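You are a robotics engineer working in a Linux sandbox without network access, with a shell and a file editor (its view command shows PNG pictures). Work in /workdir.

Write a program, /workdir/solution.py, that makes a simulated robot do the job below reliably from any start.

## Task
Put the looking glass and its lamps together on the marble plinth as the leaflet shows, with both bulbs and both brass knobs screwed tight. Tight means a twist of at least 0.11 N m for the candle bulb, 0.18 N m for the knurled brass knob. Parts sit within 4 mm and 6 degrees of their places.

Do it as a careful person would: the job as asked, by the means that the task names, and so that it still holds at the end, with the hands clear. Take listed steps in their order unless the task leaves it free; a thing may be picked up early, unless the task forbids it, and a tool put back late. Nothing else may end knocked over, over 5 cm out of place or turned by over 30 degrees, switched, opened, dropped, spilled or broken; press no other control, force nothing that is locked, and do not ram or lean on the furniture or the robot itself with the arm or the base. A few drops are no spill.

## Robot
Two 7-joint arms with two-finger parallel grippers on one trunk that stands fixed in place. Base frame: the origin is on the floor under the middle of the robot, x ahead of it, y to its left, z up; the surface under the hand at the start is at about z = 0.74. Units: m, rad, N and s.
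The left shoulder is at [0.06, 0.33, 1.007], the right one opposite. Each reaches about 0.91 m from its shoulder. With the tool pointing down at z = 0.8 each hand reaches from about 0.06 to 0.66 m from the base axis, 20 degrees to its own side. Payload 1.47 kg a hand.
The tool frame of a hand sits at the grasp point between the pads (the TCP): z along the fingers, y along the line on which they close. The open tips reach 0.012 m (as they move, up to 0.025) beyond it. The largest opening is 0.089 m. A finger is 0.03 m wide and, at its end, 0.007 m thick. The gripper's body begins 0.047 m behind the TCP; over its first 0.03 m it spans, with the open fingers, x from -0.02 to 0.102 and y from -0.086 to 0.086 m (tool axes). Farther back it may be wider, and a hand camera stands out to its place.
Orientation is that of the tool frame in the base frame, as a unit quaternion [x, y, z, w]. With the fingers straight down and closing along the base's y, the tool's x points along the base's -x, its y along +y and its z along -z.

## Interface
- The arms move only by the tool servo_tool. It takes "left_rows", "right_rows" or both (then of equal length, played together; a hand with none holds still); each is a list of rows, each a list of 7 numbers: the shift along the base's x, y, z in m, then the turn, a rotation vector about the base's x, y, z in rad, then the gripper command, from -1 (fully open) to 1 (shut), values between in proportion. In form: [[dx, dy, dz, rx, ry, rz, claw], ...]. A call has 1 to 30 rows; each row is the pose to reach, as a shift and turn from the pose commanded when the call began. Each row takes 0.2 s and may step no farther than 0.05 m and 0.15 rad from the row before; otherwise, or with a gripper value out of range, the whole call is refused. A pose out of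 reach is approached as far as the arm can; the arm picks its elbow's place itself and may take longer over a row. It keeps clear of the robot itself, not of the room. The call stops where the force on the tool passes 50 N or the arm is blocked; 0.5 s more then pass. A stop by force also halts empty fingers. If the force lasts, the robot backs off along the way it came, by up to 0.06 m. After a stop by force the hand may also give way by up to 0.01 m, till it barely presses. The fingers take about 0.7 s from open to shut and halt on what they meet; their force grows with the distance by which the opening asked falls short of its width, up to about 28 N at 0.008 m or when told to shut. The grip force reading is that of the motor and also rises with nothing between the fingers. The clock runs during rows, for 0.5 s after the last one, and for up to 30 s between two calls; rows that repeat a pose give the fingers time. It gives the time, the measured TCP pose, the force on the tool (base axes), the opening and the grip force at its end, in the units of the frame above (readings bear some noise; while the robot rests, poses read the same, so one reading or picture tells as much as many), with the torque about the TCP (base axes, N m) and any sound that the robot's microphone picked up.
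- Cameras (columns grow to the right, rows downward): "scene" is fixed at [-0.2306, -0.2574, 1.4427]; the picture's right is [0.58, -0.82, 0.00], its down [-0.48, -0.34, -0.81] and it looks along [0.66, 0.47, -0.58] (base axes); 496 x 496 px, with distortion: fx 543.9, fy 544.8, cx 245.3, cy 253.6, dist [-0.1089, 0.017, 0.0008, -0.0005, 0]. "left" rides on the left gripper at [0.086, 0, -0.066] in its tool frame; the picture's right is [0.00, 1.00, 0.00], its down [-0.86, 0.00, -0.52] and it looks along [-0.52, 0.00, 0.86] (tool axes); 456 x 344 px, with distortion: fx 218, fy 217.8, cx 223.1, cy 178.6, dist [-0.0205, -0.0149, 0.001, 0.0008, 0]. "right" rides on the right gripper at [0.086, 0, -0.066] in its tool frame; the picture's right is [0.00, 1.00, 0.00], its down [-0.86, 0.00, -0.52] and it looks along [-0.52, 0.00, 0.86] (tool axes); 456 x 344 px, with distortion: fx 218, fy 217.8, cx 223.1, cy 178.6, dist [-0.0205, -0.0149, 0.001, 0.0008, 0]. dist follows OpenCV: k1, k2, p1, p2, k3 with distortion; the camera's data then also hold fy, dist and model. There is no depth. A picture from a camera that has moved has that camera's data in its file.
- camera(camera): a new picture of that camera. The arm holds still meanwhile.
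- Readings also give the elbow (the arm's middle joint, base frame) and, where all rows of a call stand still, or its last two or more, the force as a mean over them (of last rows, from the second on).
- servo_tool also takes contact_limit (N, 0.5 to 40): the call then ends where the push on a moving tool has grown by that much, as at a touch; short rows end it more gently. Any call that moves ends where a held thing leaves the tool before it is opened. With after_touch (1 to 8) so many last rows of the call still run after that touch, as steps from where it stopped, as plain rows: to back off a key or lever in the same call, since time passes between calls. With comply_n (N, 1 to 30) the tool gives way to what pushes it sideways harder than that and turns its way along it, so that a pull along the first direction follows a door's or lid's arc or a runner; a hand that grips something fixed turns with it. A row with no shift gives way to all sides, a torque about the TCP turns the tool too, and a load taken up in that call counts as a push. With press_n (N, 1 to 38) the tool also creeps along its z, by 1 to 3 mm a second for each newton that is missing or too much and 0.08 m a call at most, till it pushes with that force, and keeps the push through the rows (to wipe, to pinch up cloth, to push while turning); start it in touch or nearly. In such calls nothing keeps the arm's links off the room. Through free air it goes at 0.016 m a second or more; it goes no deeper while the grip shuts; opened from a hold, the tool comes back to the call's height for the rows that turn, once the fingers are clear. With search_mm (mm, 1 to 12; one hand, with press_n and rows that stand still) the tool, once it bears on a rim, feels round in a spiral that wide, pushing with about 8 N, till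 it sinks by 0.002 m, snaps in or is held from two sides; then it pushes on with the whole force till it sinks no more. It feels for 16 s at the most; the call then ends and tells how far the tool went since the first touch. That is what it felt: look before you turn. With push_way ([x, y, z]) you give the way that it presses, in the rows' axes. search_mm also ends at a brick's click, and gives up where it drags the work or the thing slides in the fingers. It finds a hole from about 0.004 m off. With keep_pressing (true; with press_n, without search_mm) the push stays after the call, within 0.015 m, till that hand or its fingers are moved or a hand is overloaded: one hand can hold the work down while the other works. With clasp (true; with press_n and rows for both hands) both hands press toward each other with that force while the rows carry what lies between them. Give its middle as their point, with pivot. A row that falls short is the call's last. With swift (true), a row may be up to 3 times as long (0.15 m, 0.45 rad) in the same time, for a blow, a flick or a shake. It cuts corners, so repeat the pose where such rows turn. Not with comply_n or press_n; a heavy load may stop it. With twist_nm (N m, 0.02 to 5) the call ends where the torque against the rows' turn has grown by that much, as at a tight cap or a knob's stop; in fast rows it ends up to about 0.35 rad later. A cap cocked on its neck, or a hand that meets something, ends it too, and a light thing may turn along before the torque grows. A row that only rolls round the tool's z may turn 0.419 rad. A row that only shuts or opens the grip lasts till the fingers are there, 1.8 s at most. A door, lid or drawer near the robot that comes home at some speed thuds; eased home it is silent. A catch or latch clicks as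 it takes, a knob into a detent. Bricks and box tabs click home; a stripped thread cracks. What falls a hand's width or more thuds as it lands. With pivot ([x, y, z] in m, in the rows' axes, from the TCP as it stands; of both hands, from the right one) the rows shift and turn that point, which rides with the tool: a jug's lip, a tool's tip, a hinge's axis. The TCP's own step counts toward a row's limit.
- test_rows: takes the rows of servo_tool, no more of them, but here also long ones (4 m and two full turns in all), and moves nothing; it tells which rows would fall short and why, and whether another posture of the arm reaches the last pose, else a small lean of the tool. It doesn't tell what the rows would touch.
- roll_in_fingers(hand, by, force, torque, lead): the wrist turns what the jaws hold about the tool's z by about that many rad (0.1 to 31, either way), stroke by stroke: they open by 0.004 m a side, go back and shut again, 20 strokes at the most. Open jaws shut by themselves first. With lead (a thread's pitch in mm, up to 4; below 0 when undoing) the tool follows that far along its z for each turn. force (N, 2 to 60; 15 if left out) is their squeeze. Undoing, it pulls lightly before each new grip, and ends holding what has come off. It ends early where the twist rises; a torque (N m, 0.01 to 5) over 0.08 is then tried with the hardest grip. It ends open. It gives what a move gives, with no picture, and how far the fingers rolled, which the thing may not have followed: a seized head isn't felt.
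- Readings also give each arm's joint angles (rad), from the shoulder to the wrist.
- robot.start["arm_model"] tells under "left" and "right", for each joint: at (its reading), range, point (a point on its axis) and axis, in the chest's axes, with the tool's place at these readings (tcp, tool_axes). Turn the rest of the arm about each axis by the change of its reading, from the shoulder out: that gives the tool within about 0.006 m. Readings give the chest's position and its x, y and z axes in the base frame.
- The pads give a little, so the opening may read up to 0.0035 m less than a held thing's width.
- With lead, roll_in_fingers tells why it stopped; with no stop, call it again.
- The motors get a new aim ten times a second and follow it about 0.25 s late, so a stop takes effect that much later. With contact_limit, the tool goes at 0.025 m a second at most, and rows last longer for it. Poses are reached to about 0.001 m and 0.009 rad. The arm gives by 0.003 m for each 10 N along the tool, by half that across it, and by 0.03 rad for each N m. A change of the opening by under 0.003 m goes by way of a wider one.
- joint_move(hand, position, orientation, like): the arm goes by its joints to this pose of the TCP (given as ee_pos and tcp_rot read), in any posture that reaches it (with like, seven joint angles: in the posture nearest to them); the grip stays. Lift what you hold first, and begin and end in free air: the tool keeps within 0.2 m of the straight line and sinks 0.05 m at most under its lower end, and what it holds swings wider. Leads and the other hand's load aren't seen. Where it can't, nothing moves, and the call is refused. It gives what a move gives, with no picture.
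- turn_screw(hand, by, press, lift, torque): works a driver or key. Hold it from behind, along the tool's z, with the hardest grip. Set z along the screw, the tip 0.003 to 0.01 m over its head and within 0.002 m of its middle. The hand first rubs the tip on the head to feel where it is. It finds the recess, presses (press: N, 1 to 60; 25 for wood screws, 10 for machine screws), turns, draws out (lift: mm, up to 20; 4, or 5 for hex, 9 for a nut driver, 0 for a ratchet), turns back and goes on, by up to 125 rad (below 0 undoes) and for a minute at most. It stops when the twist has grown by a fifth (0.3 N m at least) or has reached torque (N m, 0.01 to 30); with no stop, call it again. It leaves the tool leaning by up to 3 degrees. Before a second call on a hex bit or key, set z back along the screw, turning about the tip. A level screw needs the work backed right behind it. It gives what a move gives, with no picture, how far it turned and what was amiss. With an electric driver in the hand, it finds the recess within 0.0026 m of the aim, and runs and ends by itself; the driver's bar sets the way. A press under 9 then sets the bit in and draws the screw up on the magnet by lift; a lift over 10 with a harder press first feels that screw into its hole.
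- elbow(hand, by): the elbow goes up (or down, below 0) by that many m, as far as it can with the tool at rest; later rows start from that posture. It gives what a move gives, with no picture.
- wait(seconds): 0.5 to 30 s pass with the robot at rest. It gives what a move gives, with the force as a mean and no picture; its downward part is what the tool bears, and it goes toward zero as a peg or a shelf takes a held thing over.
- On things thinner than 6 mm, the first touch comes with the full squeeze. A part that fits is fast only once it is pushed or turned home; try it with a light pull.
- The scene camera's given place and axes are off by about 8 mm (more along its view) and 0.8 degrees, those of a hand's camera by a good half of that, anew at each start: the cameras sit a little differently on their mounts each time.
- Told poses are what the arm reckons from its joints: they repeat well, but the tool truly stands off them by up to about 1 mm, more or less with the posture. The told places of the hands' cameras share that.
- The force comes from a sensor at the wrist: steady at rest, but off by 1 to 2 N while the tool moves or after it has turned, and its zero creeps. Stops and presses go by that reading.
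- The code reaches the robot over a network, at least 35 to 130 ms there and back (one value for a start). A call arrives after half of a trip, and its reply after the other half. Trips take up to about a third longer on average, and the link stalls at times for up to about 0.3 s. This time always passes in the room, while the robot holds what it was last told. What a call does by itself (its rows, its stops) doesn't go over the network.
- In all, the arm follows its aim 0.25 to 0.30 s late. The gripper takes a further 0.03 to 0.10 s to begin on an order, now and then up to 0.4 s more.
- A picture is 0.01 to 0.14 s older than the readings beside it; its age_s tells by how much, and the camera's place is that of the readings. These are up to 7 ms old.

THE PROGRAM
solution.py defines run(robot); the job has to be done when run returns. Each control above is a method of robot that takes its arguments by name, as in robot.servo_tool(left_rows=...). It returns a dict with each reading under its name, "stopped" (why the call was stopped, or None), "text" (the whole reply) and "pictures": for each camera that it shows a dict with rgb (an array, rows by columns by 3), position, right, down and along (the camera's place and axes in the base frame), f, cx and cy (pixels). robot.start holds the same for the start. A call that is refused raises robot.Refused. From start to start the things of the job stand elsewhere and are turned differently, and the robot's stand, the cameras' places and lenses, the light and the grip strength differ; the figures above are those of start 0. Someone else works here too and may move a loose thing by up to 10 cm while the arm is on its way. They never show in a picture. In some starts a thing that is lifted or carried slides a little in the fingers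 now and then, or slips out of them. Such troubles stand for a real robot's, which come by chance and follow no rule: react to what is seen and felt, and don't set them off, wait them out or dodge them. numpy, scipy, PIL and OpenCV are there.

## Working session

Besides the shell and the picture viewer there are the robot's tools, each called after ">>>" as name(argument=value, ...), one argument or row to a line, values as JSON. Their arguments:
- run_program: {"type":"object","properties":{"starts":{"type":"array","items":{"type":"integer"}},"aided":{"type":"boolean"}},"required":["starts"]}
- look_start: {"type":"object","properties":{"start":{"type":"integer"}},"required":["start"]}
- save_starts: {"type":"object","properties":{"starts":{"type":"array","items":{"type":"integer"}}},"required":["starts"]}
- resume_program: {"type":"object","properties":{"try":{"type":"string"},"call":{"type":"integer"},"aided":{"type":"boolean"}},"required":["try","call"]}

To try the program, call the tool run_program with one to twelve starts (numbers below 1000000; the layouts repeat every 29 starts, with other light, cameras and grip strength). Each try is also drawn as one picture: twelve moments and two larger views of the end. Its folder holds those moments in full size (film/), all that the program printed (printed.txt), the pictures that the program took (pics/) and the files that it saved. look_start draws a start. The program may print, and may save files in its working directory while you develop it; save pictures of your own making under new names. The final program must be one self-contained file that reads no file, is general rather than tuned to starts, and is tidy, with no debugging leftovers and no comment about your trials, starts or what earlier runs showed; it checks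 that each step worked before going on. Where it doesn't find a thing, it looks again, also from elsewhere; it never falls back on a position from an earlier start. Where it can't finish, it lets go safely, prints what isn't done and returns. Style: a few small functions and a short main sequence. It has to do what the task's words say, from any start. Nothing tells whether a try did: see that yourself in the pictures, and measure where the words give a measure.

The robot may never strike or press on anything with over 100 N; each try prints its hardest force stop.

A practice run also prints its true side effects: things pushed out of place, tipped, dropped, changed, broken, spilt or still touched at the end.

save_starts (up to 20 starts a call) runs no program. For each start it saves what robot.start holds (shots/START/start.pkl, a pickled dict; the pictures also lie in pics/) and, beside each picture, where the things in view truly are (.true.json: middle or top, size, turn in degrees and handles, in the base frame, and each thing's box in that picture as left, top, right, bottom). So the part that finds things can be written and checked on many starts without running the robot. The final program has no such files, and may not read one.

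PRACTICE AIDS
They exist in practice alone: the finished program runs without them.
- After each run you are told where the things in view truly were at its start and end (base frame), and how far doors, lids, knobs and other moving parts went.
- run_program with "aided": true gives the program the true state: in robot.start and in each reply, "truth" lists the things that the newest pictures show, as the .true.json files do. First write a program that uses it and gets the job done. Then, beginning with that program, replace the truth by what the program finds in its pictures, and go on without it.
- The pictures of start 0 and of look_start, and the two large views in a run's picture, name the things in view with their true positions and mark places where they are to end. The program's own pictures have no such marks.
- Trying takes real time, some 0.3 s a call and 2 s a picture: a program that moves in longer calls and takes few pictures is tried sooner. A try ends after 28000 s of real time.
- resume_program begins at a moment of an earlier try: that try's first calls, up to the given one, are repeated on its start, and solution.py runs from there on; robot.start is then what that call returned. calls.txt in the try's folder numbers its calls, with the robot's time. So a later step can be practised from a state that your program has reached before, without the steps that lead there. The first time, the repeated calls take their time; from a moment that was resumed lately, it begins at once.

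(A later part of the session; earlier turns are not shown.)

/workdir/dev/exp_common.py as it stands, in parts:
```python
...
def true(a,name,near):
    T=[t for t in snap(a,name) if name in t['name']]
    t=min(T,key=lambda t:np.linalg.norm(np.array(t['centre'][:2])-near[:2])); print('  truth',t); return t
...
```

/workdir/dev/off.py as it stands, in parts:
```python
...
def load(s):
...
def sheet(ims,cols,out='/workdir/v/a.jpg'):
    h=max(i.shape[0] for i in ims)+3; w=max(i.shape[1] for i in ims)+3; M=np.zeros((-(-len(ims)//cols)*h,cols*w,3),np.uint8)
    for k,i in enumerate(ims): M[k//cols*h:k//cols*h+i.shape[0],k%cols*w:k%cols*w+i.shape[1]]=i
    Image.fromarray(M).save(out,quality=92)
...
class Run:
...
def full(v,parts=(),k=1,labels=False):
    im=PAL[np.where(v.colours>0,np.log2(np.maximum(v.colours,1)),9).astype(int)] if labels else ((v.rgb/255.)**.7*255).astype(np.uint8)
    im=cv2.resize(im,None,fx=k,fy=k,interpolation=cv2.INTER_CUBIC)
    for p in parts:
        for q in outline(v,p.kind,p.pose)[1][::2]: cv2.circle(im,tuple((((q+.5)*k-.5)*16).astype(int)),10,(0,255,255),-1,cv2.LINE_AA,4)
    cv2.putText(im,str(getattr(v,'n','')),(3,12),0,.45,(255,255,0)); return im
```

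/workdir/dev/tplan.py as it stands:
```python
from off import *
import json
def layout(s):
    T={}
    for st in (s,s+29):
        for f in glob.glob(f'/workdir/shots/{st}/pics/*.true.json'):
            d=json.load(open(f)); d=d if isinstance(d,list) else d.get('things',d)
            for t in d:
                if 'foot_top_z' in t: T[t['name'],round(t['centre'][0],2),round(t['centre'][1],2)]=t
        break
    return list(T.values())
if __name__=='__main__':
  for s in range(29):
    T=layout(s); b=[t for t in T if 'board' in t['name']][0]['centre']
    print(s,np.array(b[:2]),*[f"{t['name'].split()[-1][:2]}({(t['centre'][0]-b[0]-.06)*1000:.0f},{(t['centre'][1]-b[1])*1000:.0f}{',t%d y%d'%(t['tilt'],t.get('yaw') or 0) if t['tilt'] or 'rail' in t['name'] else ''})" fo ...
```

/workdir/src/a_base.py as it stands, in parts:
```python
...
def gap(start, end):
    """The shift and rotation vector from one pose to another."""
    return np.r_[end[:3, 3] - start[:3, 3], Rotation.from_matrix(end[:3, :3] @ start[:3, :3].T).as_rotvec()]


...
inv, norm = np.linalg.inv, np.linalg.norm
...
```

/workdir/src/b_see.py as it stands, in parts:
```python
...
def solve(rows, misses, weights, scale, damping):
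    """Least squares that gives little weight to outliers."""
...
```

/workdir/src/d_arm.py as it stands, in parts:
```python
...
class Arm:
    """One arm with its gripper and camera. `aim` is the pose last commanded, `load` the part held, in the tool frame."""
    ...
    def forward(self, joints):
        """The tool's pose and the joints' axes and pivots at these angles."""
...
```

```bash
cd /workdir && grep -v "  found" runs/022_start5/log.txt | cut -c1-220 | awk '/MOVE post/{f=1} f' | head -50; echo; awk '$1>=398 && $1<=408' runs/022_start5/raw.txt | cut -c1-260
```

```text
[743|c372|v88] == MOVE post [0.5144 0.0938 0.756 ] real 1009 cpu 77
[762|c387|v92]   plan left pick yaw 180 tilt 30 c 0.6 -> [ 0.52  -0.14   0.748] lean 0 
[790|c398|v94]   approach  post@[0.4246 0.4482 0.7584] lean 90.1 ERR [-0.4  0.2  0.4] true tilt 90 yaw -95.0/-90.0 like [0.73, 0.76]
[792|c401|v95]   gripped post@[0.4246 0.4481 0.7584] lean 90.1 ERR [-0.4  0.1  0.4] true tilt 90 yaw -143.2/-90.0 0.0199
[794|c402|v95]     servo_tool left ['heard: thud', 'stopped in row 10 (left hand): the held thing left the tool; the commanded pose is now the measured one']
[794|c402|v95] TROUBLE the post slipped out of the fingers
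Trying again: the post slipped out of the fingers.
[812|c417|v99]   plan left pick yaw 180 tilt 30 c 0.6 -> [0.35  0.51  0.748] lean 0 
[841|c425|v100] TROUBLE the hand met something on its way to the post
Trying again: the hand met something on its way to the post.
[860|c440|v104]   plan left pick yaw 0 tilt 15 c 0.5 -> [0.35  0.51  0.748] lean 0 
[887|c448|v105] TROUBLE the hand met something on its way to the post
Trying again: the hand met something on its way to the post.
[908|c463|v109]   plan left pick yaw 0 tilt 30 c 1.5 -> [0.4   0.51  0.748] lean 0 
[934|c471|v110] TROUBLE the hand met something on its way to the post
Trying again: the hand met something on its way to the post.
[954|c486|v114]   plan left pick yaw -0 tilt 0 c 0.2 -> [0.48  0.45  0.748] lean 0 
[977|c494|v115] TROUBLE the hand met something on its way to the post
Trying again: the hand met something on its way to the post.
[997|c509|v119]   plan left pick yaw -180 tilt 30 c 0.6 -> [0.35  0.51  0.748] lean 0 
[1021|c517|v120] TROUBLE the hand met something on its way to the post
Trying again: the hand met something on its way to the post.
[1040|c532|v124]   plan left pick yaw 180 tilt 15 c 19.6 -> [ 0.52  -0.14   0.758] lean 90 
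[1066|c540|v125] TROUBLE the hand met something on its way to the post
Trying again: the hand met something on its way to the post.
[1084|c555|v129] SURVEY
[1158|c607|v145]   plan left pick yaw 3 tilt 30 c 25.8 -> [ 0.52  -0.14   0.758] lean 90 
[1186|c618|v147]   approach  post@[0.4305 0.4797 0.7582] lean 90.1 ERR [-0.5 -0.3  0.2] true tilt 90 yaw 98.7/7.0 like [0.89, 0.83]
[1189|c621|v148]   gripped post@[0.4311 0.4797 0.7597] lean 90.2 ERR [-0.9 -0.3  1.7] true tilt 90 yaw -129.9/92.0 0.0199
[1199|c626|v149]   hold  post@[ 0.4705 -0.2263  0.7872] lean 90.2 ERR [0.5 1.7 2.2] true tilt 90 yaw 61.4/-58.0 w 0.0199
[1203|c628|v149]   lower -> 2.6 [0.2, 0.1, 0.1]
[1208|c632|v149] TROUBLE the post could not be fitted
Stopped: the post could not be fitted. Not fitted: post, post, pane, rail, knob, knob.
[1212|c634|v149] END real 1557 cpu 192

398 servo_tool left 789.9 [0.4205, 0.4483, 0.78] F [0.1, -0.2, 0.1] M [0.03, 0.0, -0.02] w 0.042 0.1 q [-0.03, 0.412, -0.229, 2.089, -0.044, 1.161, 2.902] el [0.2239, 0.347, 1.2551] 
399 servo_tool left 790.9 [0.4205, 0.4482, 0.78] F [0.1, -0.4, -0.3] M [0.03, 0.02, -0.03] w 0.0199 27.5 q [-0.03, 0.412, -0.229, 2.089, -0.042, 1.161, 2.902] el [0.2239, 0.347, 1.2551] 
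402 servo_tool left 794.5 [0.4214, 0.4481, 0.9819] F [-0.8, 0.1, 1.5] M [-0.02, -0.15, 0.0] w 0.0 22.6 q [0.005, 0.113, -0.257, 1.854, -0.098, 1.676, 2.897] el [0.1441, 0.3429, 1.292] stopped in row 10 (left hand): the held thing left the tool; the commanded p
403 servo_tool left 795.7 [0.4204, 0.4478, 1.0469] F [0.0, -0.3, -0.3] M [0.04, 0.03, -0.03] w 0.0 23.0 q [0.007, 0.094, -0.257, 1.691, -0.105, 1.862, 2.882] el [0.1382, 0.3429, 1.294] 
404 joint_move left 797.2 [0.3636, 0.5326, 1.0499] F [0.0, 0.1, -0.6] M [0.0, -0.04, 0.02] w 0.0 22.9 q [-0.588, -0.387, 0.0, 2.185, 0.0, 1.342, 2.26] el [0.0079, 0.2952, 1.2982] 
405 servo_tool left 798.8 [0.3639, 0.5328, 0.9331] F [-0.1, -0.3, -0.1] M [0.07, -0.05, 0.01] w 0.0 23.0 q [-0.59, -0.312, 0.002, 2.461, -0.002, 0.993, 2.262] el [0.027, 0.308, 1.3019] 
406 servo_tool left 800.2 [0.3637, 0.5327, 0.9327] F [-0.2, 0.0, -0.3] M [0.0, -0.06, 0.02] w 0.0888 0.0 q [-0.59, -0.312, 0.002, 2.461, -0.002, 0.991, 2.262] el [0.027, 0.308, 1.3019] 
```

```bash
cd /workdir && awk '$1>=329 && $1<=341' runs/022_start3/raw.txt | cut -c1-170; echo;  awk '$1>=327 && $1<=339' runs/022_start6/raw.txt | cut -c1-170; echo; awk '$1>=897 && $1<=908' runs/022_start6/raw.txt | cut -c1-170
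```

```text
330 servo_tool left 704.4 [0.4408, 0.0803, 0.8526] F [0.0, 0.0, -0.1] M [0.0, -0.01, 0.0] w 0.0757 0.0 q [0.136, 0.126, 0.449, 2.262, -0.08, 0.766, -1.716] el [0.14, 0.29
331 servo_tool left 705.9 [0.4408, 0.0803, 0.8527] F [0.0, -0.1, 0.0] M [0.01, -0.02, -0.01] w 0.0536 27.6 q [0.138, 0.126, 0.449, 2.26, -0.08, 0.768, -1.716] el [0.14, 0
334 servo_tool left 709.3 [0.4406, 0.082, 1.0496] F [0.0, 0.0, -1.0] M [0.01, -0.01, 0.01] w 0.0532 26.6 q [0.127, -0.096, 0.429, 1.899, 0.04, 1.328, -1.81] el [0.077, 0.
335 joint_move left 711.5 [0.6159, 0.0338, 1.05] F [-0.2, 0.5, -0.6] M [-0.02, 0.01, -0.04] w 0.0532 26.7 q [0.49, 0.62, 0.0, 0.937, -0.005, 1.587, -0.553] el [0.248, 0.2
336 servo_tool left 712.5 [0.6158, 0.0341, 1.0133] F [0.0, 0.2, -0.1] M [0.04, 0.03, -0.04] w 0.0532 26.6 q [0.489, 0.581, 0.005, 1.107, -0.007, 1.456, -0.553] el [0.2409
339 servo_tool left 714.8 [0.6159, 0.0339, 1.0004] F [-0.3, 0.4, -0.3] M [0.0, -0.01, -0.04] w 0.0532 26.8 q [0.487, 0.578, 0.005, 1.148, -0.007, 1.417, -0.553] el [0.240
340 servo_tool left 721.4 [0.6162, 0.0338, 0.926] F [0.0, -0.1, -0.6] M [0.02, 0.0, -0.01] w 0.0532 27.3 q [0.483, 0.592, 0.01, 1.339, -0.012, 1.215, -0.55] el [0.2431, 0
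341 servo_tool left 724.2 [0.6161, 0.0339, 0.9048] F [0.2, 0.0, 0.3] M [0.0, 0.03, 0.0] w 0.0532 27.1 q [0.482, 0.604, 0.014, 1.381, -0.012, 1.159, -0.548] el [0.2462, 0.

328 servo_tool left 687.3 [0.2637, 0.0272, 0.8535] F [0.1, 0.1, -0.1] M [-0.01, 0.01, 0.0] w 0.076 0.0 q [-0.033, -0.312, 1.023, 2.571, 0.387, 0.773, -0.36] el [-0.0031, 
329 servo_tool left 689.2 [0.2636, 0.0272, 0.8536] F [-0.2, 0.0, 0.1] M [-0.02, -0.02, 0.0] w 0.0527 19.6 q [-0.033, -0.314, 1.023, 2.571, 0.387, 0.773, -0.36] el [-0.003
332 servo_tool left 692.7 [0.2634, 0.0277, 1.0505] F [0.1, -0.5, -1.0] M [0.06, 0.02, 0.0] w 0.0527 19.6 q [0.038, -0.567, 0.726, 2.171, 0.372, 1.424, -0.419] el [-0.0661
333 joint_move left 695.0 [0.4648, 0.0834, 1.0505] F [0.1, -0.2, -0.7] M [0.03, 0.0, 0.0] w 0.0527 19.6 q [-0.021, -0.03, 0.559, 1.831, 0.017, 1.33, 0.016] el [0.0972, 0.
334 servo_tool left 696.9 [0.4652, 0.0831, 1.0134] F [0.6, 0.1, -0.8] M [-0.02, 0.08, 0.0] w 0.0527 20.0 q [-0.016, -0.017, 0.559, 1.925, 0.012, 1.225, 0.021] el [0.1001,
337 servo_tool left 699.3 [0.4649, 0.0836, 1.0015] F [0.2, -0.1, -0.8] M [0.02, 0.03, 0.0] w 0.0527 19.6 q [-0.014, -0.012, 0.559, 1.955, 0.009, 1.19, 0.023] el [0.1012, 
338 servo_tool left 706.0 [0.4656, 0.0836, 0.927] F [0.0, 0.2, -0.4] M [-0.03, -0.01, 0.01] w 0.0527 19.5 q [0.0, 0.063, 0.555, 2.098, -0.038, 0.984, 0.056] el [0.123, 0.
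339 servo_tool left 709.2 [0.4659, 0.083, 0.9004] F [0.0, -0.2, 0.2] M [0.03, 0.0, -0.02] w 0.0527 20.1 q [0.007, 0.106, 0.55, 2.135, -0.068, 0.911, 0.08] el [0.1351, 0.3

898 servo_tool left 1570.2 [0.6151, 0.2125, 0.7708] F [0.1, 0.0, 0.1] M [0.0, 0.01, 0.0] w 0.0488 0.0 q [0.169, 0.494, 0.038, 2.084, -0.248, 0.318, 0.459] el [0.2421, 0.2
899 servo_tool left 1571.5 [0.6152, 0.2125, 0.7709] F [-0.1, 0.1, 0.0] M [-0.04, 0.02, 0.0] w 0.0256 19.7 q [0.166, 0.494, 0.042, 2.084, -0.248, 0.318, 0.45] el [0.2421, 
902 servo_tool left 1575.8 [0.615, 0.2125, 1.0505] F [-0.1, -0.2, -0.8] M [0.02, -0.02, 0.01] w 0.0256 20.2 q [0.119, 0.101, 0.119, 1.759, -0.091, 1.031, 0.297] el [0.14,
903 joint_move left 1577.9 [0.2889, 0.5499, 1.0504] F [0.0, 0.0, 0.3] M [0.02, -0.09, 0.0] w 0.0256 19.5 q [-0.6, -0.3, -0.002, 2.091, -0.202, 1.66, -0.585] el [0.0299, 0
904 servo_tool left 1580.5 [0.2895, 0.5496, 0.8084] F [-0.4, 0.0, 0.0] M [0.03, -0.15, 0.01] w 0.0256 19.6 q [-0.592, 0.012, -0.045, 2.519, -0.265, 0.932, -0.438] el [0.1
907 servo_tool left 1583.2 [0.2889, 0.5489, 0.7897] F [-0.2, 0.1, 0.1] M [0.01, -0.11, 0.02] w 0.0256 19.8 q [-0.592, 0.061, -0.049, 2.529, -0.278, 0.873, -0.422] el [0.1
908 servo_tool left 1586.4 [0.2893, 0.5496, 0.7803] F [0.3, 0.2, -0.1] M [-0.02, 0.01, 0.0] w 0.0256 19.7 q [-0.592, 0.091, -0.051, 2.531, -0.283, 0.841, -0.415] el [0.12
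```

```bash
cd /workdir && awk '/slipped out/{f=1} f' runs/022_start5/log.txt | grep found | cut -c1-200 | head -8; awk '$1>=418 && $1<=426' runs/022_start5/raw.txt | cut -c1-330; cd dev; python - <<'E'
from off import *
R=Run(22,5)
print([t for t in R[100].truth if 'post' in t['name']])
sheet([full(R[i]) for i in (94,95,96,97,99,104)],3)
E
```

```text
[812|c417|v99]   found 0.60 post@[0.4239 0.5183 0.7583] lean 89.6 ERR [-1.1  0.3  0.3] true tilt 90 yaw 86.5/-90.0
[860|c440|v104]   found 0.59 post@[0.424  0.5185 0.7585] lean 89.6 ERR [-1.   0.5  0.5] true tilt 90 yaw 87.4/-90.0
[908|c463|v109]   found 0.61 post@[0.4238 0.5181 0.7586] lean 89.9 ERR [-1.2  0.1  0.6] true tilt 90 yaw 86.9/-90.0
[954|c486|v114]   found 0.60 post@[0.424  0.5186 0.7587] lean 89.6 ERR [-1.   0.6  0.7] true tilt 90 yaw 87.2/-90.0
[997|c509|v119]   found 0.59 post@[0.4239 0.5178 0.7588] lean 89.9 ERR [-1.1 -0.2  0.8] true tilt 90 yaw 86.7/-90.0
[1040|c532|v124]   found 0.59 post@[0.4239 0.5185 0.7588] lean 89.6 ERR [-1.1  0.5  0.8] true tilt 90 yaw 87.4/-90.0
[1040|c532|v124]   found 0.30 post@[0.4293 0.484  0.7552] lean 87.8 ERR [-1.7  1.  -2.8] true tilt 90 yaw -62.5/6.0
[1084|c555|v129]   found 0.66 post@[0.4239 0.518  0.7581] lean 89.8 ERR [-1.1  0.   0.1] true tilt 90 yaw -78.5/-90.0
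418 servo_tool left 826.7 [0.3967, 0.4703, 1.0496] F [-0.4, -0.2, -0.7] M [0.1, -0.13, 0.03] w 0.0888 0.0 q [-0.367, -0.391, -0.023, 2.189, -0.01, 1.34, -2.25] el [0.001, 0.308, 1.2981] 
419 joint_move left 833.0 [0.4197, 0.518, 1.0498] F [-0.4, 0.2, -0.3] M [-0.01, -0.02, 0.0] w 0.0888 0.1 q [-0.014, 0.173, -0.387, 1.6, -0.143, 1.855, 2.719] el [0.1578, 0.3512, 1.2871] 
420 servo_tool left 835.4 [0.42, 0.5183, 0.8307] F [-0.1, 0.0, -0.2] M [0.0, 0.01, -0.01] w 0.0888 0.0 q [-0.035, 0.38, -0.372, 1.984, -0.072, 1.285, 2.759] el [0.2141, 0.3548, 1.2609] 
423 servo_tool left 838.2 [0.4201, 0.5182, 0.8296] F [-0.2, -0.1, -0.4] M [0.02, 0.01, -0.02] w 0.042 0.0 q [-0.035, 0.382, -0.372, 1.986, -0.072, 1.281, 2.759] el [0.2141, 0.3548, 1.2609] 
424 servo_tool left 839.0 [0.4201, 0.5182, 0.8296] F [-0.1, 0.1, -0.3] M [-0.01, 0.02, 0.0] w 0.042 0.0 q [-0.035, 0.382, -0.372, 1.986, -0.072, 1.281, 2.759] el [0.2141, 0.3548, 1.2609] 
425 servo_tool left 841.4 [0.4199, 0.5189, 0.7958] F [-0.3, 0.1, 1.0] M [-0.03, -0.04, 0.01] w 0.042 0.3 q [-0.044, 0.449, -0.365, 2.002, -0.051, 1.201, 2.754] el [0.2301, 0.3559, 1.2499] stopped in row 9 (left hand): the force on the tool changed by as much as was asked; the commanded pose now lies on the row's line, as far alo
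426 servo_tool left 844.2 [0.4204, 0.5183, 1.0494] F [0.0, -0.2, 0.0] M [0.04, -0.01, -0.02] w 0.042 0.0 q [0.003, 0.18, -0.41, 1.597, -0.14, 1.859, 2.714] el [0.1601, 0.3512, 1.287] 
[{'name': 'grooved post', 'centre': [0.425, 0.518, 0.758], 'size': [0.02, 0.02, 0.2], 'yaw': -90.0, 'tilt': 90, 'foot_top_z': [0.748, 0.768]}, {'name': 'grooved post', 'centre': [0.431, 0.484, 0.758], 'size': [0.02, 0.02, 0.2], 'yaw': 6.0, 'tilt': 90, 'foot_top_z': [0.748, 0.768]}]
```

View /workdir/v/a.jpg

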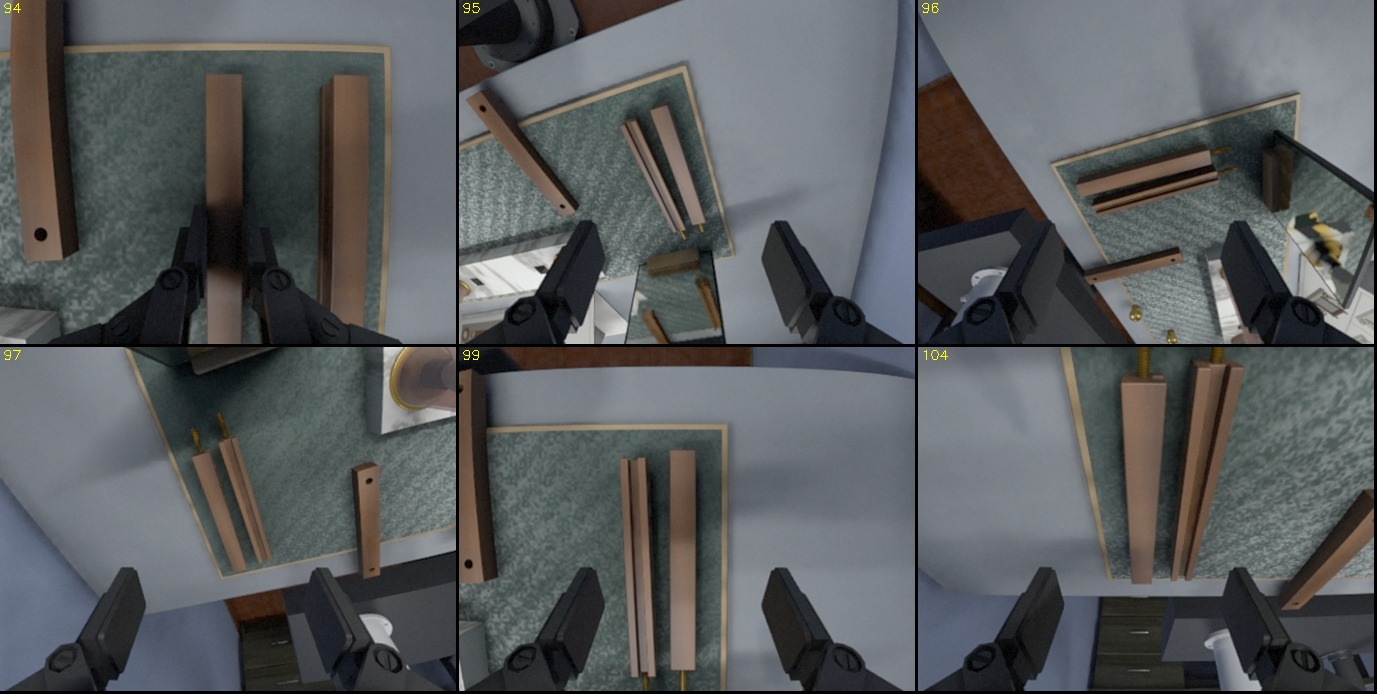

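```bash
cd /workdir
for s in 1 21 25; do echo == $s; n=$(grep -n -m1 -E "stopped.*(passed|blocked|N)" runs/022_start$s/raw.txt | cut -d: -f1); awk -v s=$s '/stopped|force|blocked/ && !/row.s line/ && !/torque asked/ {print NR}' runs/022_start$s/raw.txt | head -1 | { read n; sed -n "$((n-3)),$((n+1))p" runs/022_start$s/raw.txt | sed 's/ M \[[^]]*\]//' | cut -c1-330; }; done; cat runs/022_start5/printed.txt | head; ls runs/022_start5
```

```text
== 1
403 servo_tool left 810.2 [0.3516, 0.3304, 0.9166] F [-0.3, 0.0, 0.0] w 0.0424 0.0 q [0.024, -0.572, -0.024, 2.71, -0.014, 1.005, 0.016] el [-0.0549, 0.334, 1.2819] 
406 servo_tool left 812.8 [0.3514, 0.3304, 0.9167] F [0.0, 0.1, 0.1] w 0.0424 0.1 q [0.026, -0.574, -0.028, 2.71, -0.016, 1.005, 0.003] el [-0.0549, 0.335, 1.2821] 
407 servo_tool left 814.0 [0.3515, 0.3303, 0.9167] F [0.1, 0.0, -0.1] w 0.02 21.9 q [0.026, -0.574, -0.028, 2.71, -0.016, 1.005, 0.003] el [-0.0549, 0.335, 1.2821] 
410 servo_tool left 817.4 [0.3507, 0.3301, 1.0773] F [0.3, 0.1, -0.5] w 0.02 21.9 q [0.028, -0.639, -0.019, 2.288, -0.01, 1.492, 0.003] el [-0.0729, 0.335, 1.273] stopped in row 8 (left hand): the arm was blocked; the commanded pose is now the measured one
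411 servo_tool left 818.3 [0.3508, 0.3297, 1.0804] F [0.3, -0.3, -0.5] w 0.02 22.3 q [0.026, -0.637, -0.019, 2.278, -0.01, 1.503, 0.003] el [-0.0722, 0.3349, 1.2738] stopped in row 1 (left hand): the arm was blocked; the commanded pose is now the measured one
== 21
448 servo_tool left 858.6 [0.4216, 0.4696, 0.7802] F [0.0, 0.1, 0.0] w 0.0421 0.1 q [-0.012, 0.433, -0.293, 2.066, -0.035, 1.161, 2.855] el [0.228, 0.347, 1.252] 
449 servo_tool left 859.8 [0.4215, 0.4696, 0.7803] F [-0.6, -0.4, 0.7] w 0.02 27.0 q [-0.012, 0.433, -0.293, 2.066, -0.033, 1.161, 2.855] el [0.228, 0.347, 1.252] 
452 servo_tool left 864.1 [0.421, 0.4699, 1.0933] F [0.1, 0.4, -0.8] w 0.02 26.7 q [0.028, 0.136, -0.332, 1.515, -0.12, 1.995, 2.812] el [0.149, 0.3449, 1.2911] 
453 joint_move left 867.1 [0.409, 0.4688, 1.0747] F [1.2, 1.4, -0.9] w 0.02 27.2 q [0.122, -0.297, -0.353, 2.002, -0.222, 1.524, 2.244] el [0.0239, 0.353, 1.3018] stopped (left hand): the arm was blocked (forearm on something outside); the commanded pose is now the measured one
454 servo_tool left 868.1 [0.4092, 0.4689, 1.0927] F [1.3, 0.3, -1.2] w 0.02 27.2 q [0.12, -0.29, -0.347, 1.944, -0.218, 1.574, 2.238] el [0.0259, 0.3521, 1.3021] 
== 25
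469 servo_tool left 950.6 [0.4212, 0.4684, 0.78] F [-0.1, 0.1, 0.0] w 0.0416 0.1 q [-0.028, 0.429, -0.274, 2.068, -0.042, 1.161, 2.862] el [0.227, 0.349, 1.2521] 
470 servo_tool left 951.9 [0.4211, 0.4684, 0.7799] F [-0.1, 0.0, 0.0] w 0.02 28.0 q [-0.028, 0.429, -0.274, 2.068, -0.042, 1.161, 2.862] el [0.227, 0.349, 1.2521] 
473 servo_tool left 956.3 [0.4215, 0.4685, 1.0935] F [0.5, 0.2, -0.3] w 0.02 27.9 q [0.01, 0.138, -0.309, 1.511, -0.12, 1.998, 2.813] el [0.1499, 0.3451, 1.29] 
474 joint_move left 960.9 [0.4094, 0.469, 1.0682] F [0.7, 0.1, -0.4] w 0.02 27.6 q [0.159, -0.3, -0.394, 2.016, -0.218, 1.508, 2.306] el [0.0241, 0.356, 1.3011] stopped (left hand): the arm was blocked (forearm on something outside); the commanded pose is now the measured one
475 servo_tool left 961.7 [0.4092, 0.4689, 1.0925] F [0.6, 0.1, -0.5] w 0.02 28.3 q [0.155, -0.291, -0.386, 1.941, -0.211, 1.578, 2.295] el [0.0259, 0.3551, 1.3021] 
calls.txt
film
film.png
log.txt
pics
printed.txt
raw.txt
solution.py
states.pkl
views.pkl
```

```bash
cd /workdir && ls runs/022_start25/film; python - <<'E'
import pickle,json,glob
for s in (0,1,21,25):
    j=json.load(open(glob.glob(f'/workdir/shots/{s}/pics/*scene*.true.json')[0]))
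    T=j if isinstance(j,list) else j.get('things',j)
    print(s,[ (t['name'],t.get('centre') or t.get('top'),t.get('size')) for t in T if not any(k in t['name'] for k in ('bulb','shade','post','knob','pane'))])
E
```

```text
00_0s.png
01_24s.png
02_60s.png
03_87s.png
04_133s.png
05_168s.png
06_299s.png
07_425s.png
08_524s.png
09_654s.png
10_899s.png
11_1037s.png
0 [('top rail', [0.36, 0.276, 0.756], [0.18, 0.024, 0.016]), ('marble plinth', [0.465, 0.218, 0.778], [0.34, 0.09, 0.06]), ('green felt board', [0.405, 0.218, 0.756], [0.78, 0.32, 0.033]), ('looking glass leaflet', [0.719, 0.194, 0.873], [0.42, 0.193, 0.265])]
1 [('top rail', [0.374, 0.136, 0.756], [0.18, 0.024, 0.016]), ('marble plinth', [0.515, 0.118, 0.778], [0.34, 0.09, 0.06]), ('green felt board', [0.455, 0.118, 0.756], [0.78, 0.32, 0.033]), ('looking glass leaflet', [0.766, 0.057, 0.873], [0.42, 0.193, 0.265])]
21 [('top rail', [0.348, 0.301, 0.756], [0.18, 0.024, 0.016]), ('marble plinth', [0.515, 0.118, 0.778], [0.34, 0.09, 0.06]), ('green felt board', [0.455, 0.118, 0.756], [0.78, 0.32, 0.033]), ('looking glass leaflet', [0.764, 0.125, 0.873], [0.42, 0.193, 0.265])]
25 [('top rail', [0.367, 0.115, 0.756], [0.18, 0.024, 0.016]), ('marble plinth', [0.515, 0.118, 0.778], [0.34, 0.09, 0.06]), ('green felt board', [0.455, 0.118, 0.756], [0.78, 0.32, 0.033]), ('looking glass leaflet', [0.771, 0.02, 0.873], [0.42, 0.193, 0.265]), ('pink t-shirt', [0.734, -0.406, 0.781], None), ('small washing tub', [0.74, -0.402, 0.785], [0.175, 0.235, 0.09])]
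```

View /workdir/runs/022_start25/film.png

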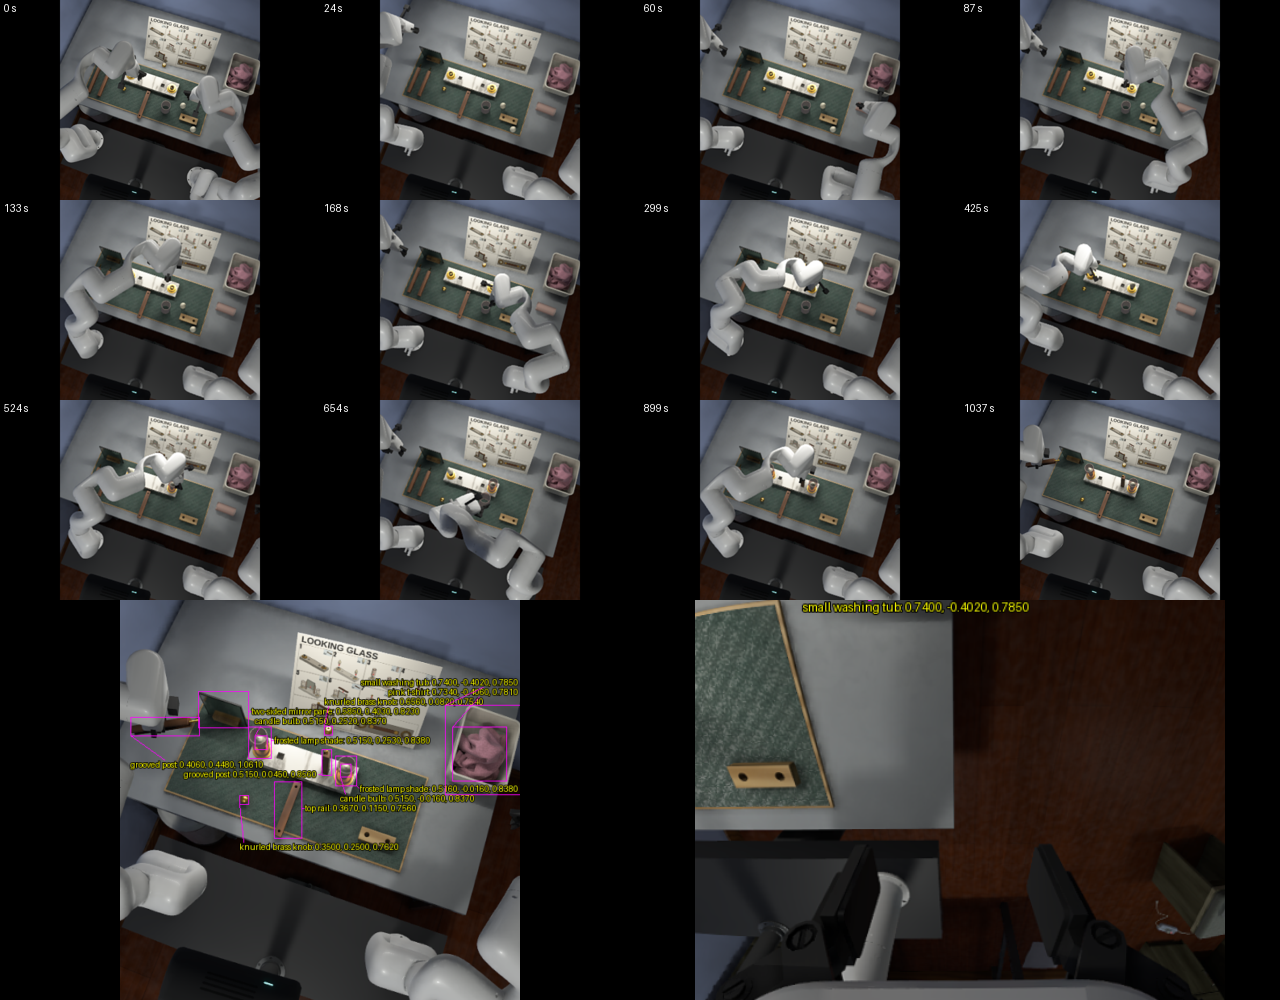

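```bash
cd /workdir/dev && python - <<'E'
from off import *
import json
for s in range(29):
    S=pickle.load(open(f'/workdir/shots/{s}/start.pkl','rb'))
    if s==0: print(S['arm_model']['left']['range'])
    T=json.load(open(glob.glob(f'/workdir/shots/{s}/pics/*scene*.true.json')[0])); T=T if isinstance(T,list) else T['things']
    b=[t for t in T if 'felt' in t['name']]
    print(s,b and b[0].get('centre',b[0].get('top'))[:2],np.round(S['left_ee_pos'],2),np.round(S['left_joint angles'],1),np.round(S['left_elbow'],3),'R',np.round(S['right_ee_pos'],2),np.round(S['right_joint angles'],1)[[0,1,2,6]])
E
```

```text
[[-3.05433, 3.05433], [-2.02458, 2.05949], [-3.05433, 3.05433], [-0.05236, 3.15905], [-3.05433, 3.05433], [-1.65806, 3.10669], [-3.05433, 3.05433]]
0 [0.405, 0.218] [0.25 0.68 1.08] [-1.6 -0.3  0.5  2.   0.1  1.4  2. ] [0.086 0.289 1.301] R [ 0.46 -0.02  1.08] [ 0.5  0.1  0.2 -2.5]
1 [0.455, 0.118] [0.43 0.17 1.  ] [ 0.7 -0.3 -0.3  2.2 -0.1  1.2 -2.7] [0.048 0.357 1.303] R [ 0.36 -0.16  1.09] [ 1.  -0.5 -0.4 -2.4]
2 [0.455, 0.118] [0.38 0.11 1.07] [ 1.1 -0.3 -0.4  2.1 -0.1  1.4 -2.4] [0.051 0.384 1.3  ] R [ 0.41 -0.21  1.08] [ 1.4 -0.6 -0.8 -2.4]
3 [0.555, 0.168] [0.43 0.25 1.09] [ 1.1 -0.5 -0.7  2.  -0.3  1.5 -2.7] [0.048 0.428 1.288] R [ 0.44 -0.15  1.01] [ 1.5 -0.3 -0.9 -2.5]
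4 [0.455, 0.118] [0.37 0.12 1.09] [ 1.1 -0.4 -0.4  2.  -0.1  1.5 -2.4] [0.047 0.392 1.298] R [ 0.41 -0.2   1.06] [ 1.4 -0.6 -0.8 -2.4]
5 [0.455, 0.168] [0.42 0.2  1.02] [ 0.7 -0.3 -0.3  2.2 -0.1  1.2 -2.7] [0.032 0.37  1.301] R [ 0.37 -0.13  1.08] [ 1.1 -0.4 -0.4 -2.4]
6 [0.405, 0.218] [0.42 0.2  1.07] [ 0.7 -0.4 -0.3  2.1 -0.1  1.4 -2.7] [0.025 0.374 1.299] R [ 0.44 -0.14  1.02] [ 1.5 -0.3 -0.9 -2.5]
7 [0.405, 0.118] [0.41 0.22 1.02] [ 1.4 -0.7 -0.9  2.2 -0.5  1.4 -2.4] [0.079 0.487 1.259] R [ 0.44 -0.13  1.01] [ 0.8 -0.1 -0.3 -2.6]
8 [0.455, 0.118] [0.43 0.16 1.05] [ 0.7 -0.2 -0.2  2.1 -0.1  1.3 -2.7] [0.054 0.352 1.304] R [ 0.48 -0.24  1.01] [ 1.4 -0.4 -1.1 -2.6]
9 [0.405, 0.218] [0.39 0.26 1.08] [ 0.6 -0.5 -0.3  2.2 -0.1  1.5 -2.8] [-0.014  0.398  1.287] R [ 0.37 -0.12  1.08] [ 1.1 -0.4 -0.4 -2.4]
10 [0.405, 0.118] [0.38 0.11 1.06] [ 1.1 -0.3 -0.4  2.1 -0.1  1.4 -2.4] [0.05  0.386 1.299] R [ 0.39 -0.25  1.06] [ 1.3 -0.7 -0.7 -2.4]
11 [0.455, 0.168] [0.46 0.27 1.  ] [ 1.1 -0.4 -0.8  2.2 -0.3  1.2 -2.8] [0.057 0.414 1.293] R [ 0.38 -0.11  1.07] [ 0.8 -0.3 -0.2 -2.5]
12 [0.455, 0.118] [0.44 0.16 1.02] [ 0.7 -0.2 -0.2  2.1 -0.1  1.2 -2.7] [0.056 0.349 1.304] R [ 0.42 -0.18  1.07] [ 1.4 -0.5 -0.8 -2.4]
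13 [0.555, 0.168] [0.38 0.11 1.08] [ 1.1 -0.3 -0.4  2.  -0.1  1.4 -2.4] [0.05  0.386 1.299] R [ 0.41 -0.21  1.07] [ 1.4 -0.6 -0.8 -2.4]
14 [0.505, 0.168] [0.4  0.24 1.06] [ 1.4 -0.7 -0.8  2.2 -0.5  1.6 -2.4] [0.074 0.506 1.247] R [ 0.45 -0.12  1.06] [ 0.7 -0.1 -0.2 -2.6]
15 [0.455, 0.168] [0.46 0.28 1.03] [ 0.6 -0.3 -0.4  2.1 -0.1  1.3 -2.9] [0.042 0.366 1.302] R [ 0.38 -0.11  1.07] [ 1.  -0.3 -0.3 -2.4]
16 [0.455, 0.118] [0.46 0.21 1.08] [ 1.1 -0.3 -0.7  1.9 -0.2  1.4 -2.7] [0.072 0.387 1.299] R [ 0.44 -0.15  1.01] [ 1.5 -0.3 -0.9 -2.5]
17 [0.505, 0.218] [0.46 0.26 1.01] [ 0.6 -0.2 -0.4  2.1 -0.1  1.2 -2.9] [0.051 0.361 1.303] R [ 0.44 -0.14  1.02] [ 1.  -0.2 -0.5 -2.6]
18 [0.405, 0.168] [0.38 0.26 1.11] [ 0.8 -0.5 -0.4  2.1 -0.2  1.6 -2.7] [-0.003  0.421  1.283] R [ 0.46 -0.07  1.  ] [ 0.5 -0.   0.1 -2.6]
19 [0.405, 0.168] [0.43 0.17 1.04] [ 0.7 -0.3 -0.3  2.1 -0.1  1.3 -2.7] [0.044 0.36  1.303] R [ 0.43 -0.16  1.02] [ 1.4 -0.4 -0.9 -2.4]
20 [0.455, 0.118] [0.42 0.2  1.04] [ 1.2 -0.5 -0.7  2.2 -0.3  1.4 -2.5] [0.057 0.435 1.285] R [ 0.43 -0.16  1.02] [ 1.4 -0.4 -0.9 -2.5]
21 [0.455, 0.118] [0.44 0.27 1.06] [ 1.2 -0.5 -0.8  2.1 -0.4  1.4 -2.6] [0.05  0.449 1.28 ] R [ 0.44 -0.16  1.07] [ 1.5 -0.4 -0.9 -2.4]
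22 [0.455, 0.118] [0.41 0.22 1.08] [ 0.6 -0.4 -0.3  2.1 -0.1  1.4 -2.7] [0.015 0.381 1.297] R [ 0.42 -0.19  1.04] [ 1.4 -0.5 -0.8 -2.4]
23 [0.405, 0.168] [0.42 0.19 1.05] [ 0.7 -0.3 -0.3  2.1 -0.1  1.3 -2.7] [0.036 0.366 1.301] R [ 0.37 -0.14  1.09] [ 1.  -0.4 -0.4 -2.4]
24 [0.455, 0.118] [0.43 0.16 1.04] [ 0.7 -0.2 -0.2  2.1 -0.1  1.3 -2.7] [0.053 0.352 1.304] R [ 0.42 -0.2   1.06] [ 1.4 -0.6 -0.8 -2.4]
25 [0.455, 0.118] [0.42 0.19 1.08] [ 0.7 -0.3 -0.3  2.  -0.1  1.4 -2.7] [0.035 0.367 1.301] R [ 0.43 -0.17  1.  ] [ 1.4 -0.4 -0.9 -2.4]
26 [0.405, 0.168] [0.48 0.23 1.  ] [ 1.6 -0.5 -1.2  2.1 -0.5  1.3 -2.5] [0.113 0.445 1.276] R [ 0.43 -0.16  1.05] [ 1.5 -0.4 -0.9 -2.4]
27 [0.405, 0.118] [0.37 0.12 1.09] [ 1.1 -0.4 -0.4  2.  -0.1  1.5 -2.4] [0.045 0.396 1.297] R [ 0.42 -0.19  1.05] [ 1.4 -0.5 -0.8 -2.4]
28 [0.555, 0.218] [0.52 0.33 1.04] [ 1.5 -0.4 -1.3  1.9 -0.4  1.4 -2.8] [0.103 0.439 1.28 ] R [ 0.38 -0.1   1.09] [ 0.9 -0.3 -0.2 -2.4]
```

```bash
cd /workdir/dev && cat > tk.py <<'E'
from off import *
import ast
def arm_of(s,side='left'): return Arm(types.SimpleNamespace(start=pickle.load(open(f'/workdir/shots/{s}/start.pkl','rb'))),side)
def raw(r,s):
    out=[]
    for l in open(f'/workdir/runs/{r:03d}_start{s}/raw.txt'):
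        w=l.split(); L=[np.array(ast.literal_eval(x)) for x in re.findall(r'\[[^\]]*\]',l)[:5]]
        out.append(dict(c=int(w[0]),n=w[1],h=w[2],t=float(w[3]),p=L[0],F=L[1],M=L[2],q=L[3],el=L[4],txt=l.split(']')[-1].strip()))
    return out
def servo(a,q,goal):
    for _ in range(400):
        tool,axes,piv=a.forward(q); m=gap(tool,goal)
        if norm(m)<1e-4: break
        m=m/max(1,norm(m*[1,1,1,.2,.2,.2])/0.004)
        J=np.c_[np.cross(axes,tool[:3,3]-piv),axes]; q=q+J@np.linalg.solve(J.T@J+1e-6*np.eye(6),m)
    return q
if __name__=='__main__':
  for s in (6,3):
    a=arm_of(s); R=[x for x in raw(22,s) if x['h']=='left']; E=[]
    for p,n in zip(R,R[1:]):
        if n['n']=='servo_tool' and norm(p['p']-n['p'])>0.1:
            q=servo(a,p['q'],a.forward(n['q'])[0]); E.append((abs(q-n['q']).max(),n['c'],p['q'],n['q'],q))
    E.sort(key=lambda e:-e[0]); print(len(E),np.median([e[0] for e in E]))
    for e in E[:3]: print(*e)
    print(a.forward(R[50]['q'])[2][3],R[50]['el'])
E
python tk.py
```

```text
70 0.006028718433796284
0.06030425333363738 110 [ 0.632  0.213  0.105  1.539 -0.023  1.391 -0.834] [ 0.689  0.349  0.037  1.909 -0.016  0.887 -0.838] [ 0.634  0.35   0.097  1.909 -0.043  0.888 -0.82 ]
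0.050981625916688006 944 [-1.047 -0.459 -0.04   2.484  1.     1.344 -1.967] [-0.951  0.147 -0.068  2.609  1.356  1.025 -2.686] [-1.002  0.147 -0.017  2.609  1.352  1.018 -2.685]
0.02705074875476645 122 [ 0.686  0.431  0.04   1.946 -0.024  0.766 -0.833] [ 0.66   0.209  0.073  1.545 -0.016  1.391 -0.838] [ 0.684  0.209  0.046  1.545 -0.01   1.391 -0.842]
[0.15  0.293 1.288] [0.15  0.293 1.288]
32 0.008433880964608873
0.03174975834441843 180 [ 0.054 -0.414  0.578  2.133  0.225  1.365 -2.471] [ 0.084 -0.295  0.642  2.431  0.216  0.962 -2.436] [ 0.052 -0.302  0.672  2.43   0.229  0.964 -2.447]
0.030164242318864803 194 [ 0.    -0.668  0.742  2.386  0.03   0.941 -2.243] [-0.62  -0.431  1.515  2.707 -0.195  0.237 -1.803] [-0.62  -0.44   1.521  2.708 -0.165  0.235 -1.825]
0.02856139934075745 108 [ 0.26   0.723  0.024  0.768 -0.014  1.651 -2.868] [ 0.236  0.764  0.051  1.243 -0.037  1.136 -2.855] [ 0.255  0.764  0.022  1.243 -0.015  1.136 -2.866]
[0.25  0.203 1.198] [0.25  0.203 1.198]
```

```bash
cd /workdir && python - <<'E'
import re,glob
for f in sorted(glob.glob('/workdir/runs/022_start*/log.txt')):
    L=[];fin=False
    for l in open(f):
        if ' plan ' in l: fin='FINAL' in l; L=[]
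        elif 'lower ->' in l and fin: L.append(l.split('->')[1].split()[0])
        elif ' confirm ' in l:
            m=re.search(r'confirm (\S+) (\[.*?\]) goal (\w+)@.*?(ERR \[.*?\] true tilt \S+)',l)
            print(f.split('/')[-2][9:],m[3],' '.join(L),'|',m[1],m[2],m[4][4:].replace('true tilt ',''))
E
cd dev; python tplan.py 2>&1 | cut -c1-230 | head -32
```

```text
1 bulb 7.8 | 0.69 [ 0.1  0.2 -0. ] [-0.2 -1.9  0. ] 0
1 bulb 7.8 | 0.79 [ 0.6 -1.3  0.2] [0.3 0.1 0. ] 0
1 shade 0.1 | 0.79 [0.5 0.3 0.4] [-0.2 -0.9  0.5] 0
1 shade 0.0 | 0.70 [1.2 0.3 0.8] [ 0.3 -0.9  0.5] 0
10 bulb 8.1 | 0.60 [ 0.5  0.9 -0.7] [-0.  -0.8  0. ] 0
18 bulb 8.3 | 0.64 [-0.2  0.6 -0.2] [-1.1 -1.6  0. ] 0
18 bulb 8.4 | 0.36 [ 0.  -0.4 -0.1] [0.7 0.4 0. ] 0
18 shade 0.4 | 0.66 [0.1 0.2 0.7] [-1.1 -0.6  0.5] 0
18 shade 0.1 | 0.72 [ 0.8 -0.4  0.9] [-0.3 -0.6  0.5] 0
18 post 0.5 | 0.64 [ 0.6 -0.3 -1.4] [-0.9 -2.6  0. ] 0
21 bulb 7.9 | 0.62 [-0.3  0.7 -0.4] [ 1.1 -0.4  0. ] 0
21 bulb 13.1 13.4 15.3 14.9 13.8 8.2 | 0.82 [-0.6 -1.6  0.5] [1.9 1.6 0. ] 0
21 shade -0.0 | 0.72 [ 0.7 -0.3  1. ] [0.1 0.6 0.5] 0
21 shade 0.2 | 0.79 [-0.2  0.2  0.4] [0.9 0.6 0.5] 0
21 post 0.6 | 0.47 [-0.5  3.2 -1.2] [ 1.1 -1.4  0. ] 0
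25 bulb 8.0 | 0.62 [-0.2  0.9 -0.7] [ 0.1 -0.8  0. ] 0
25 bulb 8.0 | 0.75 [ 0.2 -1.2  0.1] [0.2 1.2 0. ] 0
25 shade 0.0 | 0.70 [0.5 0.2 0.2] [-0.9 -0.8  0.5] 0
25 shade 0.4 | 0.72 [-0.2 -0.   0.3] [0.2 0.2 0.5] 180
25 post 0.1 | 0.60 [ 0.7 -0.3 -1.3] [ 0.1 -1.8  0. ] 0
3 bulb 8.0 | 0.78 [ 0.7 -0.   0.5] [ 0.2 -0.2  0. ] 0
3 bulb 8.1 | 0.75 [ 0.7 -1.6  0.7] [0.7 1.8 0. ] 0
3 shade 6.0 8.8 0.2 | 0.73 [ 1.4 -0.1  1. ] [-0.8 -0.2  0.5] 0
5 bulb 13.0 16.9 14.6 13.3 7.9 | 0.49 [ 0.1  0.3 -0.2] [-0.6 -0.2  0. ] 0
5 bulb 8.5 | 0.75 [ 0.8 -1.3  0. ] [-0.7  0.8  0. ] 0
5 shade 0.0 | 0.69 [0.1 0.5 0.1] [-0.6 -0.2  0.5] 0
5 shade 0.3 | 0.78 [ 0.2 -0.3  0.5] [-0.7  0.8  0.5] 0
6 bulb 12.4 14.0 13.3 7.8 | 0.65 [-0.4  1.3 -0.9] [ 0.  -0.5  0. ] 0
6 bulb 12.5 14.1 14.8 14.9 13.2 7.9 | 0.36 [-0.7 -0.9 -0.6] [0.7 1.5 0. ] 0
6 shade 0.1 | 0.71 [ 0.4 -0.3  0.4] [0.  0.5 0.5] 0
6 shade 0.1 | 0.76 [-0.8 -0.7  0.1] [0.7 0.5 0.5] 0
6 post 0.1 | 0.49 [-0.2  5.7 -3. ] [-0.  -0.5  0. ] 0
6 post 0.3 | 0.56 [-0.7  1.1 -1.9] [0.7 1.5 0. ] 0
6 pane 0.2 | 0.66 [-0.9  0.5 -3. ] [0.8 0.5 0. ] 0
6 rail -1.3 | 0.86 [ 0.5 -0.2  0.5] [-1.2  0.5  0. ] 0
0 [0.405 0.218] bu(81,-40) bu(-196,-401) sh(-139,-95) sh(-52,-218) kn(-74,-359) kn(-5,-301) ra(-105,58,t0 y102)
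1 [0.455 0.118] bu(-104,-186) bu(92,-355) sh(-215,-146) sh(32,-237) kn(-34,-359) kn(-110,-462,t73 y-73) ra(-141,18,t0 y-139)
2 [0.455 0.118] bu(107,-338) bu(-217,-327) sh(81,-237) sh(-49,-349) kn(-37,-208) kn(-121,-2) ra(-196,46,t0 y84)
3 [0.555 0.168] bu(80,-15) bu(128,-274,t95 y-78) sh(-101,-472,t90 y172) sh(6,-281) kn(-123,-142) kn(-111,-279) ra(-154,-8,t0 y-35)
4 [0.455 0.118] bu(-113,-307) bu(-53,-272) sh(-218,-234) sh(-90,-169) kn(-147,144) kn(-96,-377) ra(-164,14,t0 y-140)
5 [0.455 0.168] bu(-35,-435,t95 y28) bu(-234,-136) sh(28,-290) sh(-138,-102) kn(-52,211) kn(-213,24) ra(-174,167,t0 y4)
6 [0.405 0.218] bu(-145,-416,t78 y17) bu(-1,-245) sh(-201,-191) sh(-56,-490,t90 y9) kn(-19,211) kn(159,-5,t111 y71) ra(-211,-6,t0 y77)
7 [0.405 0.118] bu(-244,2) bu(-150,-353) sh(80,-221) sh(-57,-353) kn(-76,131) kn(-83,-450) ra(-167,130,t0 y-99)
8 [0.455 0.118] bu(-112,-397) bu(-206,-282) sh(-82,-302) sh(65,-291) kn(-117,-118) kn(-163,-59) ra(-101,92,t0 y-92)
9 [0.405 0.218] bu(-79,-304) bu(70,-407) sh(-31,-478,t90 y171) sh(-215,-113) kn(-94,-46) kn(90,-190) ra(-189,67,t0 y-99)
10 [0.405 0.118] bu(67,-365) bu(-160,-378) sh(-70,-361) sh(18,-272) kn(-192,-73) kn(52,-201) ra(-72,147,t0 y90)
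11 [0.455 0.168] bu(-240,-185) bu(-18,-387) sh(-67,-257) sh(131,-284) kn(-242,-121) kn(-170,-50) ra(-182,108,t0 y-117)
12 [0.455 0.118] bu(-144,-367) bu(-70,-237) sh(86,-227) sh(1,-313) kn(-194,-123) kn(-84,-446) ra(-175,34,t0 y-8)
13 [0.555 0.168] bu(114,-342) bu(-198,-293) sh(-20,-481) sh(-14,-330) kn(-242,147) kn(-81,-297) ra(-107,58,t0 y100)
14 [0.505 0.168] bu(-98,-157) bu(-228,-180) sh(-90,-443) sh(-197,-261) kn(-206,-437) kn(-173,-172) ra(-135,126,t0 y-109)
15 [0.455 0.168] bu(-213,-77) bu(48,-404) sh(-37,-250) sh(-194,-295) kn(-80,8) kn(-155,-400) ra(-174,-183,t0 y5)
16 [0.455 0.118] bu(-109,7) bu(-189,-154) sh(-72,-236) sh(-146,-439) kn(0,-379) kn(-96,-105) ra(-208,14,t0 y-70)
17 [0.505 0.218] bu(109,-258) bu(-43,-420) sh(-109,45) sh(76,-371) kn(-198,138) kn(-215,-338) ra(-149,-148,t0 y-37)
18 [0.405 0.168] bu(93,-56) bu(-215,-325) sh(-77,-212) sh(87,-123) kn(-158,-463,t70 y129) kn(-218,86) ra(-110,90,t0 y-70)
19 [0.405 0.168] bu(66,-349) bu(-200,-244) sh(-213,-366) sh(-51,-248) kn(-91,228) kn(-84,107) ra(-148,-28,t0 y108)
20 [0.455 0.118] bu(-238,-232) bu(-123,-358) sh(-97,-100) sh(56,-367) kn(-191,-18) kn(-219,-102) ra(-163,146,t0 y50)
21 [0.455 0.118] bu(88,-81) bu(142,-149,t61 y-152) sh(-93,-328) sh(50,-252) kn(-203,-175) kn(-212,-57) ra(-167,183,t0 y-176)
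22 [0.455 0.118] bu(-101,-94) bu(90,-172) sh(-15,-224) sh(-88,-344) kn(-217,-318) kn(123,-292) ra(-197,-35,t0 y94)
23 [0.405 0.168] bu(-217,-333) bu(132,-290) sh(58,-284) sh(-109,-388) kn(76,-358) kn(-120,90) ra(-82,-96,t0 y-86)
24 [0.455 0.118] bu(-49,-215) bu(-104,-292) sh(63,-338) sh(-35,-368) kn(-233,-387) kn(-93,122) ra(-114,-95,t0 y99)
25 [0.455 0.118] bu(-202,-330) bu(-87,-231) sh(-132,-137) sh(-10,-488,t90 y-2) kn(-96,147) kn(141,-36,t180 y-148) ra(-148,-3,t0 y180)
26 [0.405 0.168] bu(-94,-17) bu(-192,-316) sh(82,-269) sh(-80,-469) kn(85,44) kn(-67,-203) ra(-205,92,t0 y-55)
27 [0.405 0.118] bu(-189,-150) bu(-136,-217) sh(24,-297) sh(-132,-472,t90 y-177) kn(-213,-376) kn(-234,-292) ra(-162,136,t0 y103)
28 [0.555 0.218] bu(-28,-247) bu(48,-348) sh(-206,-179) sh(-17,-469) kn(91,112) kn(96,38) ra(-169,-58,t0 y-1)
```

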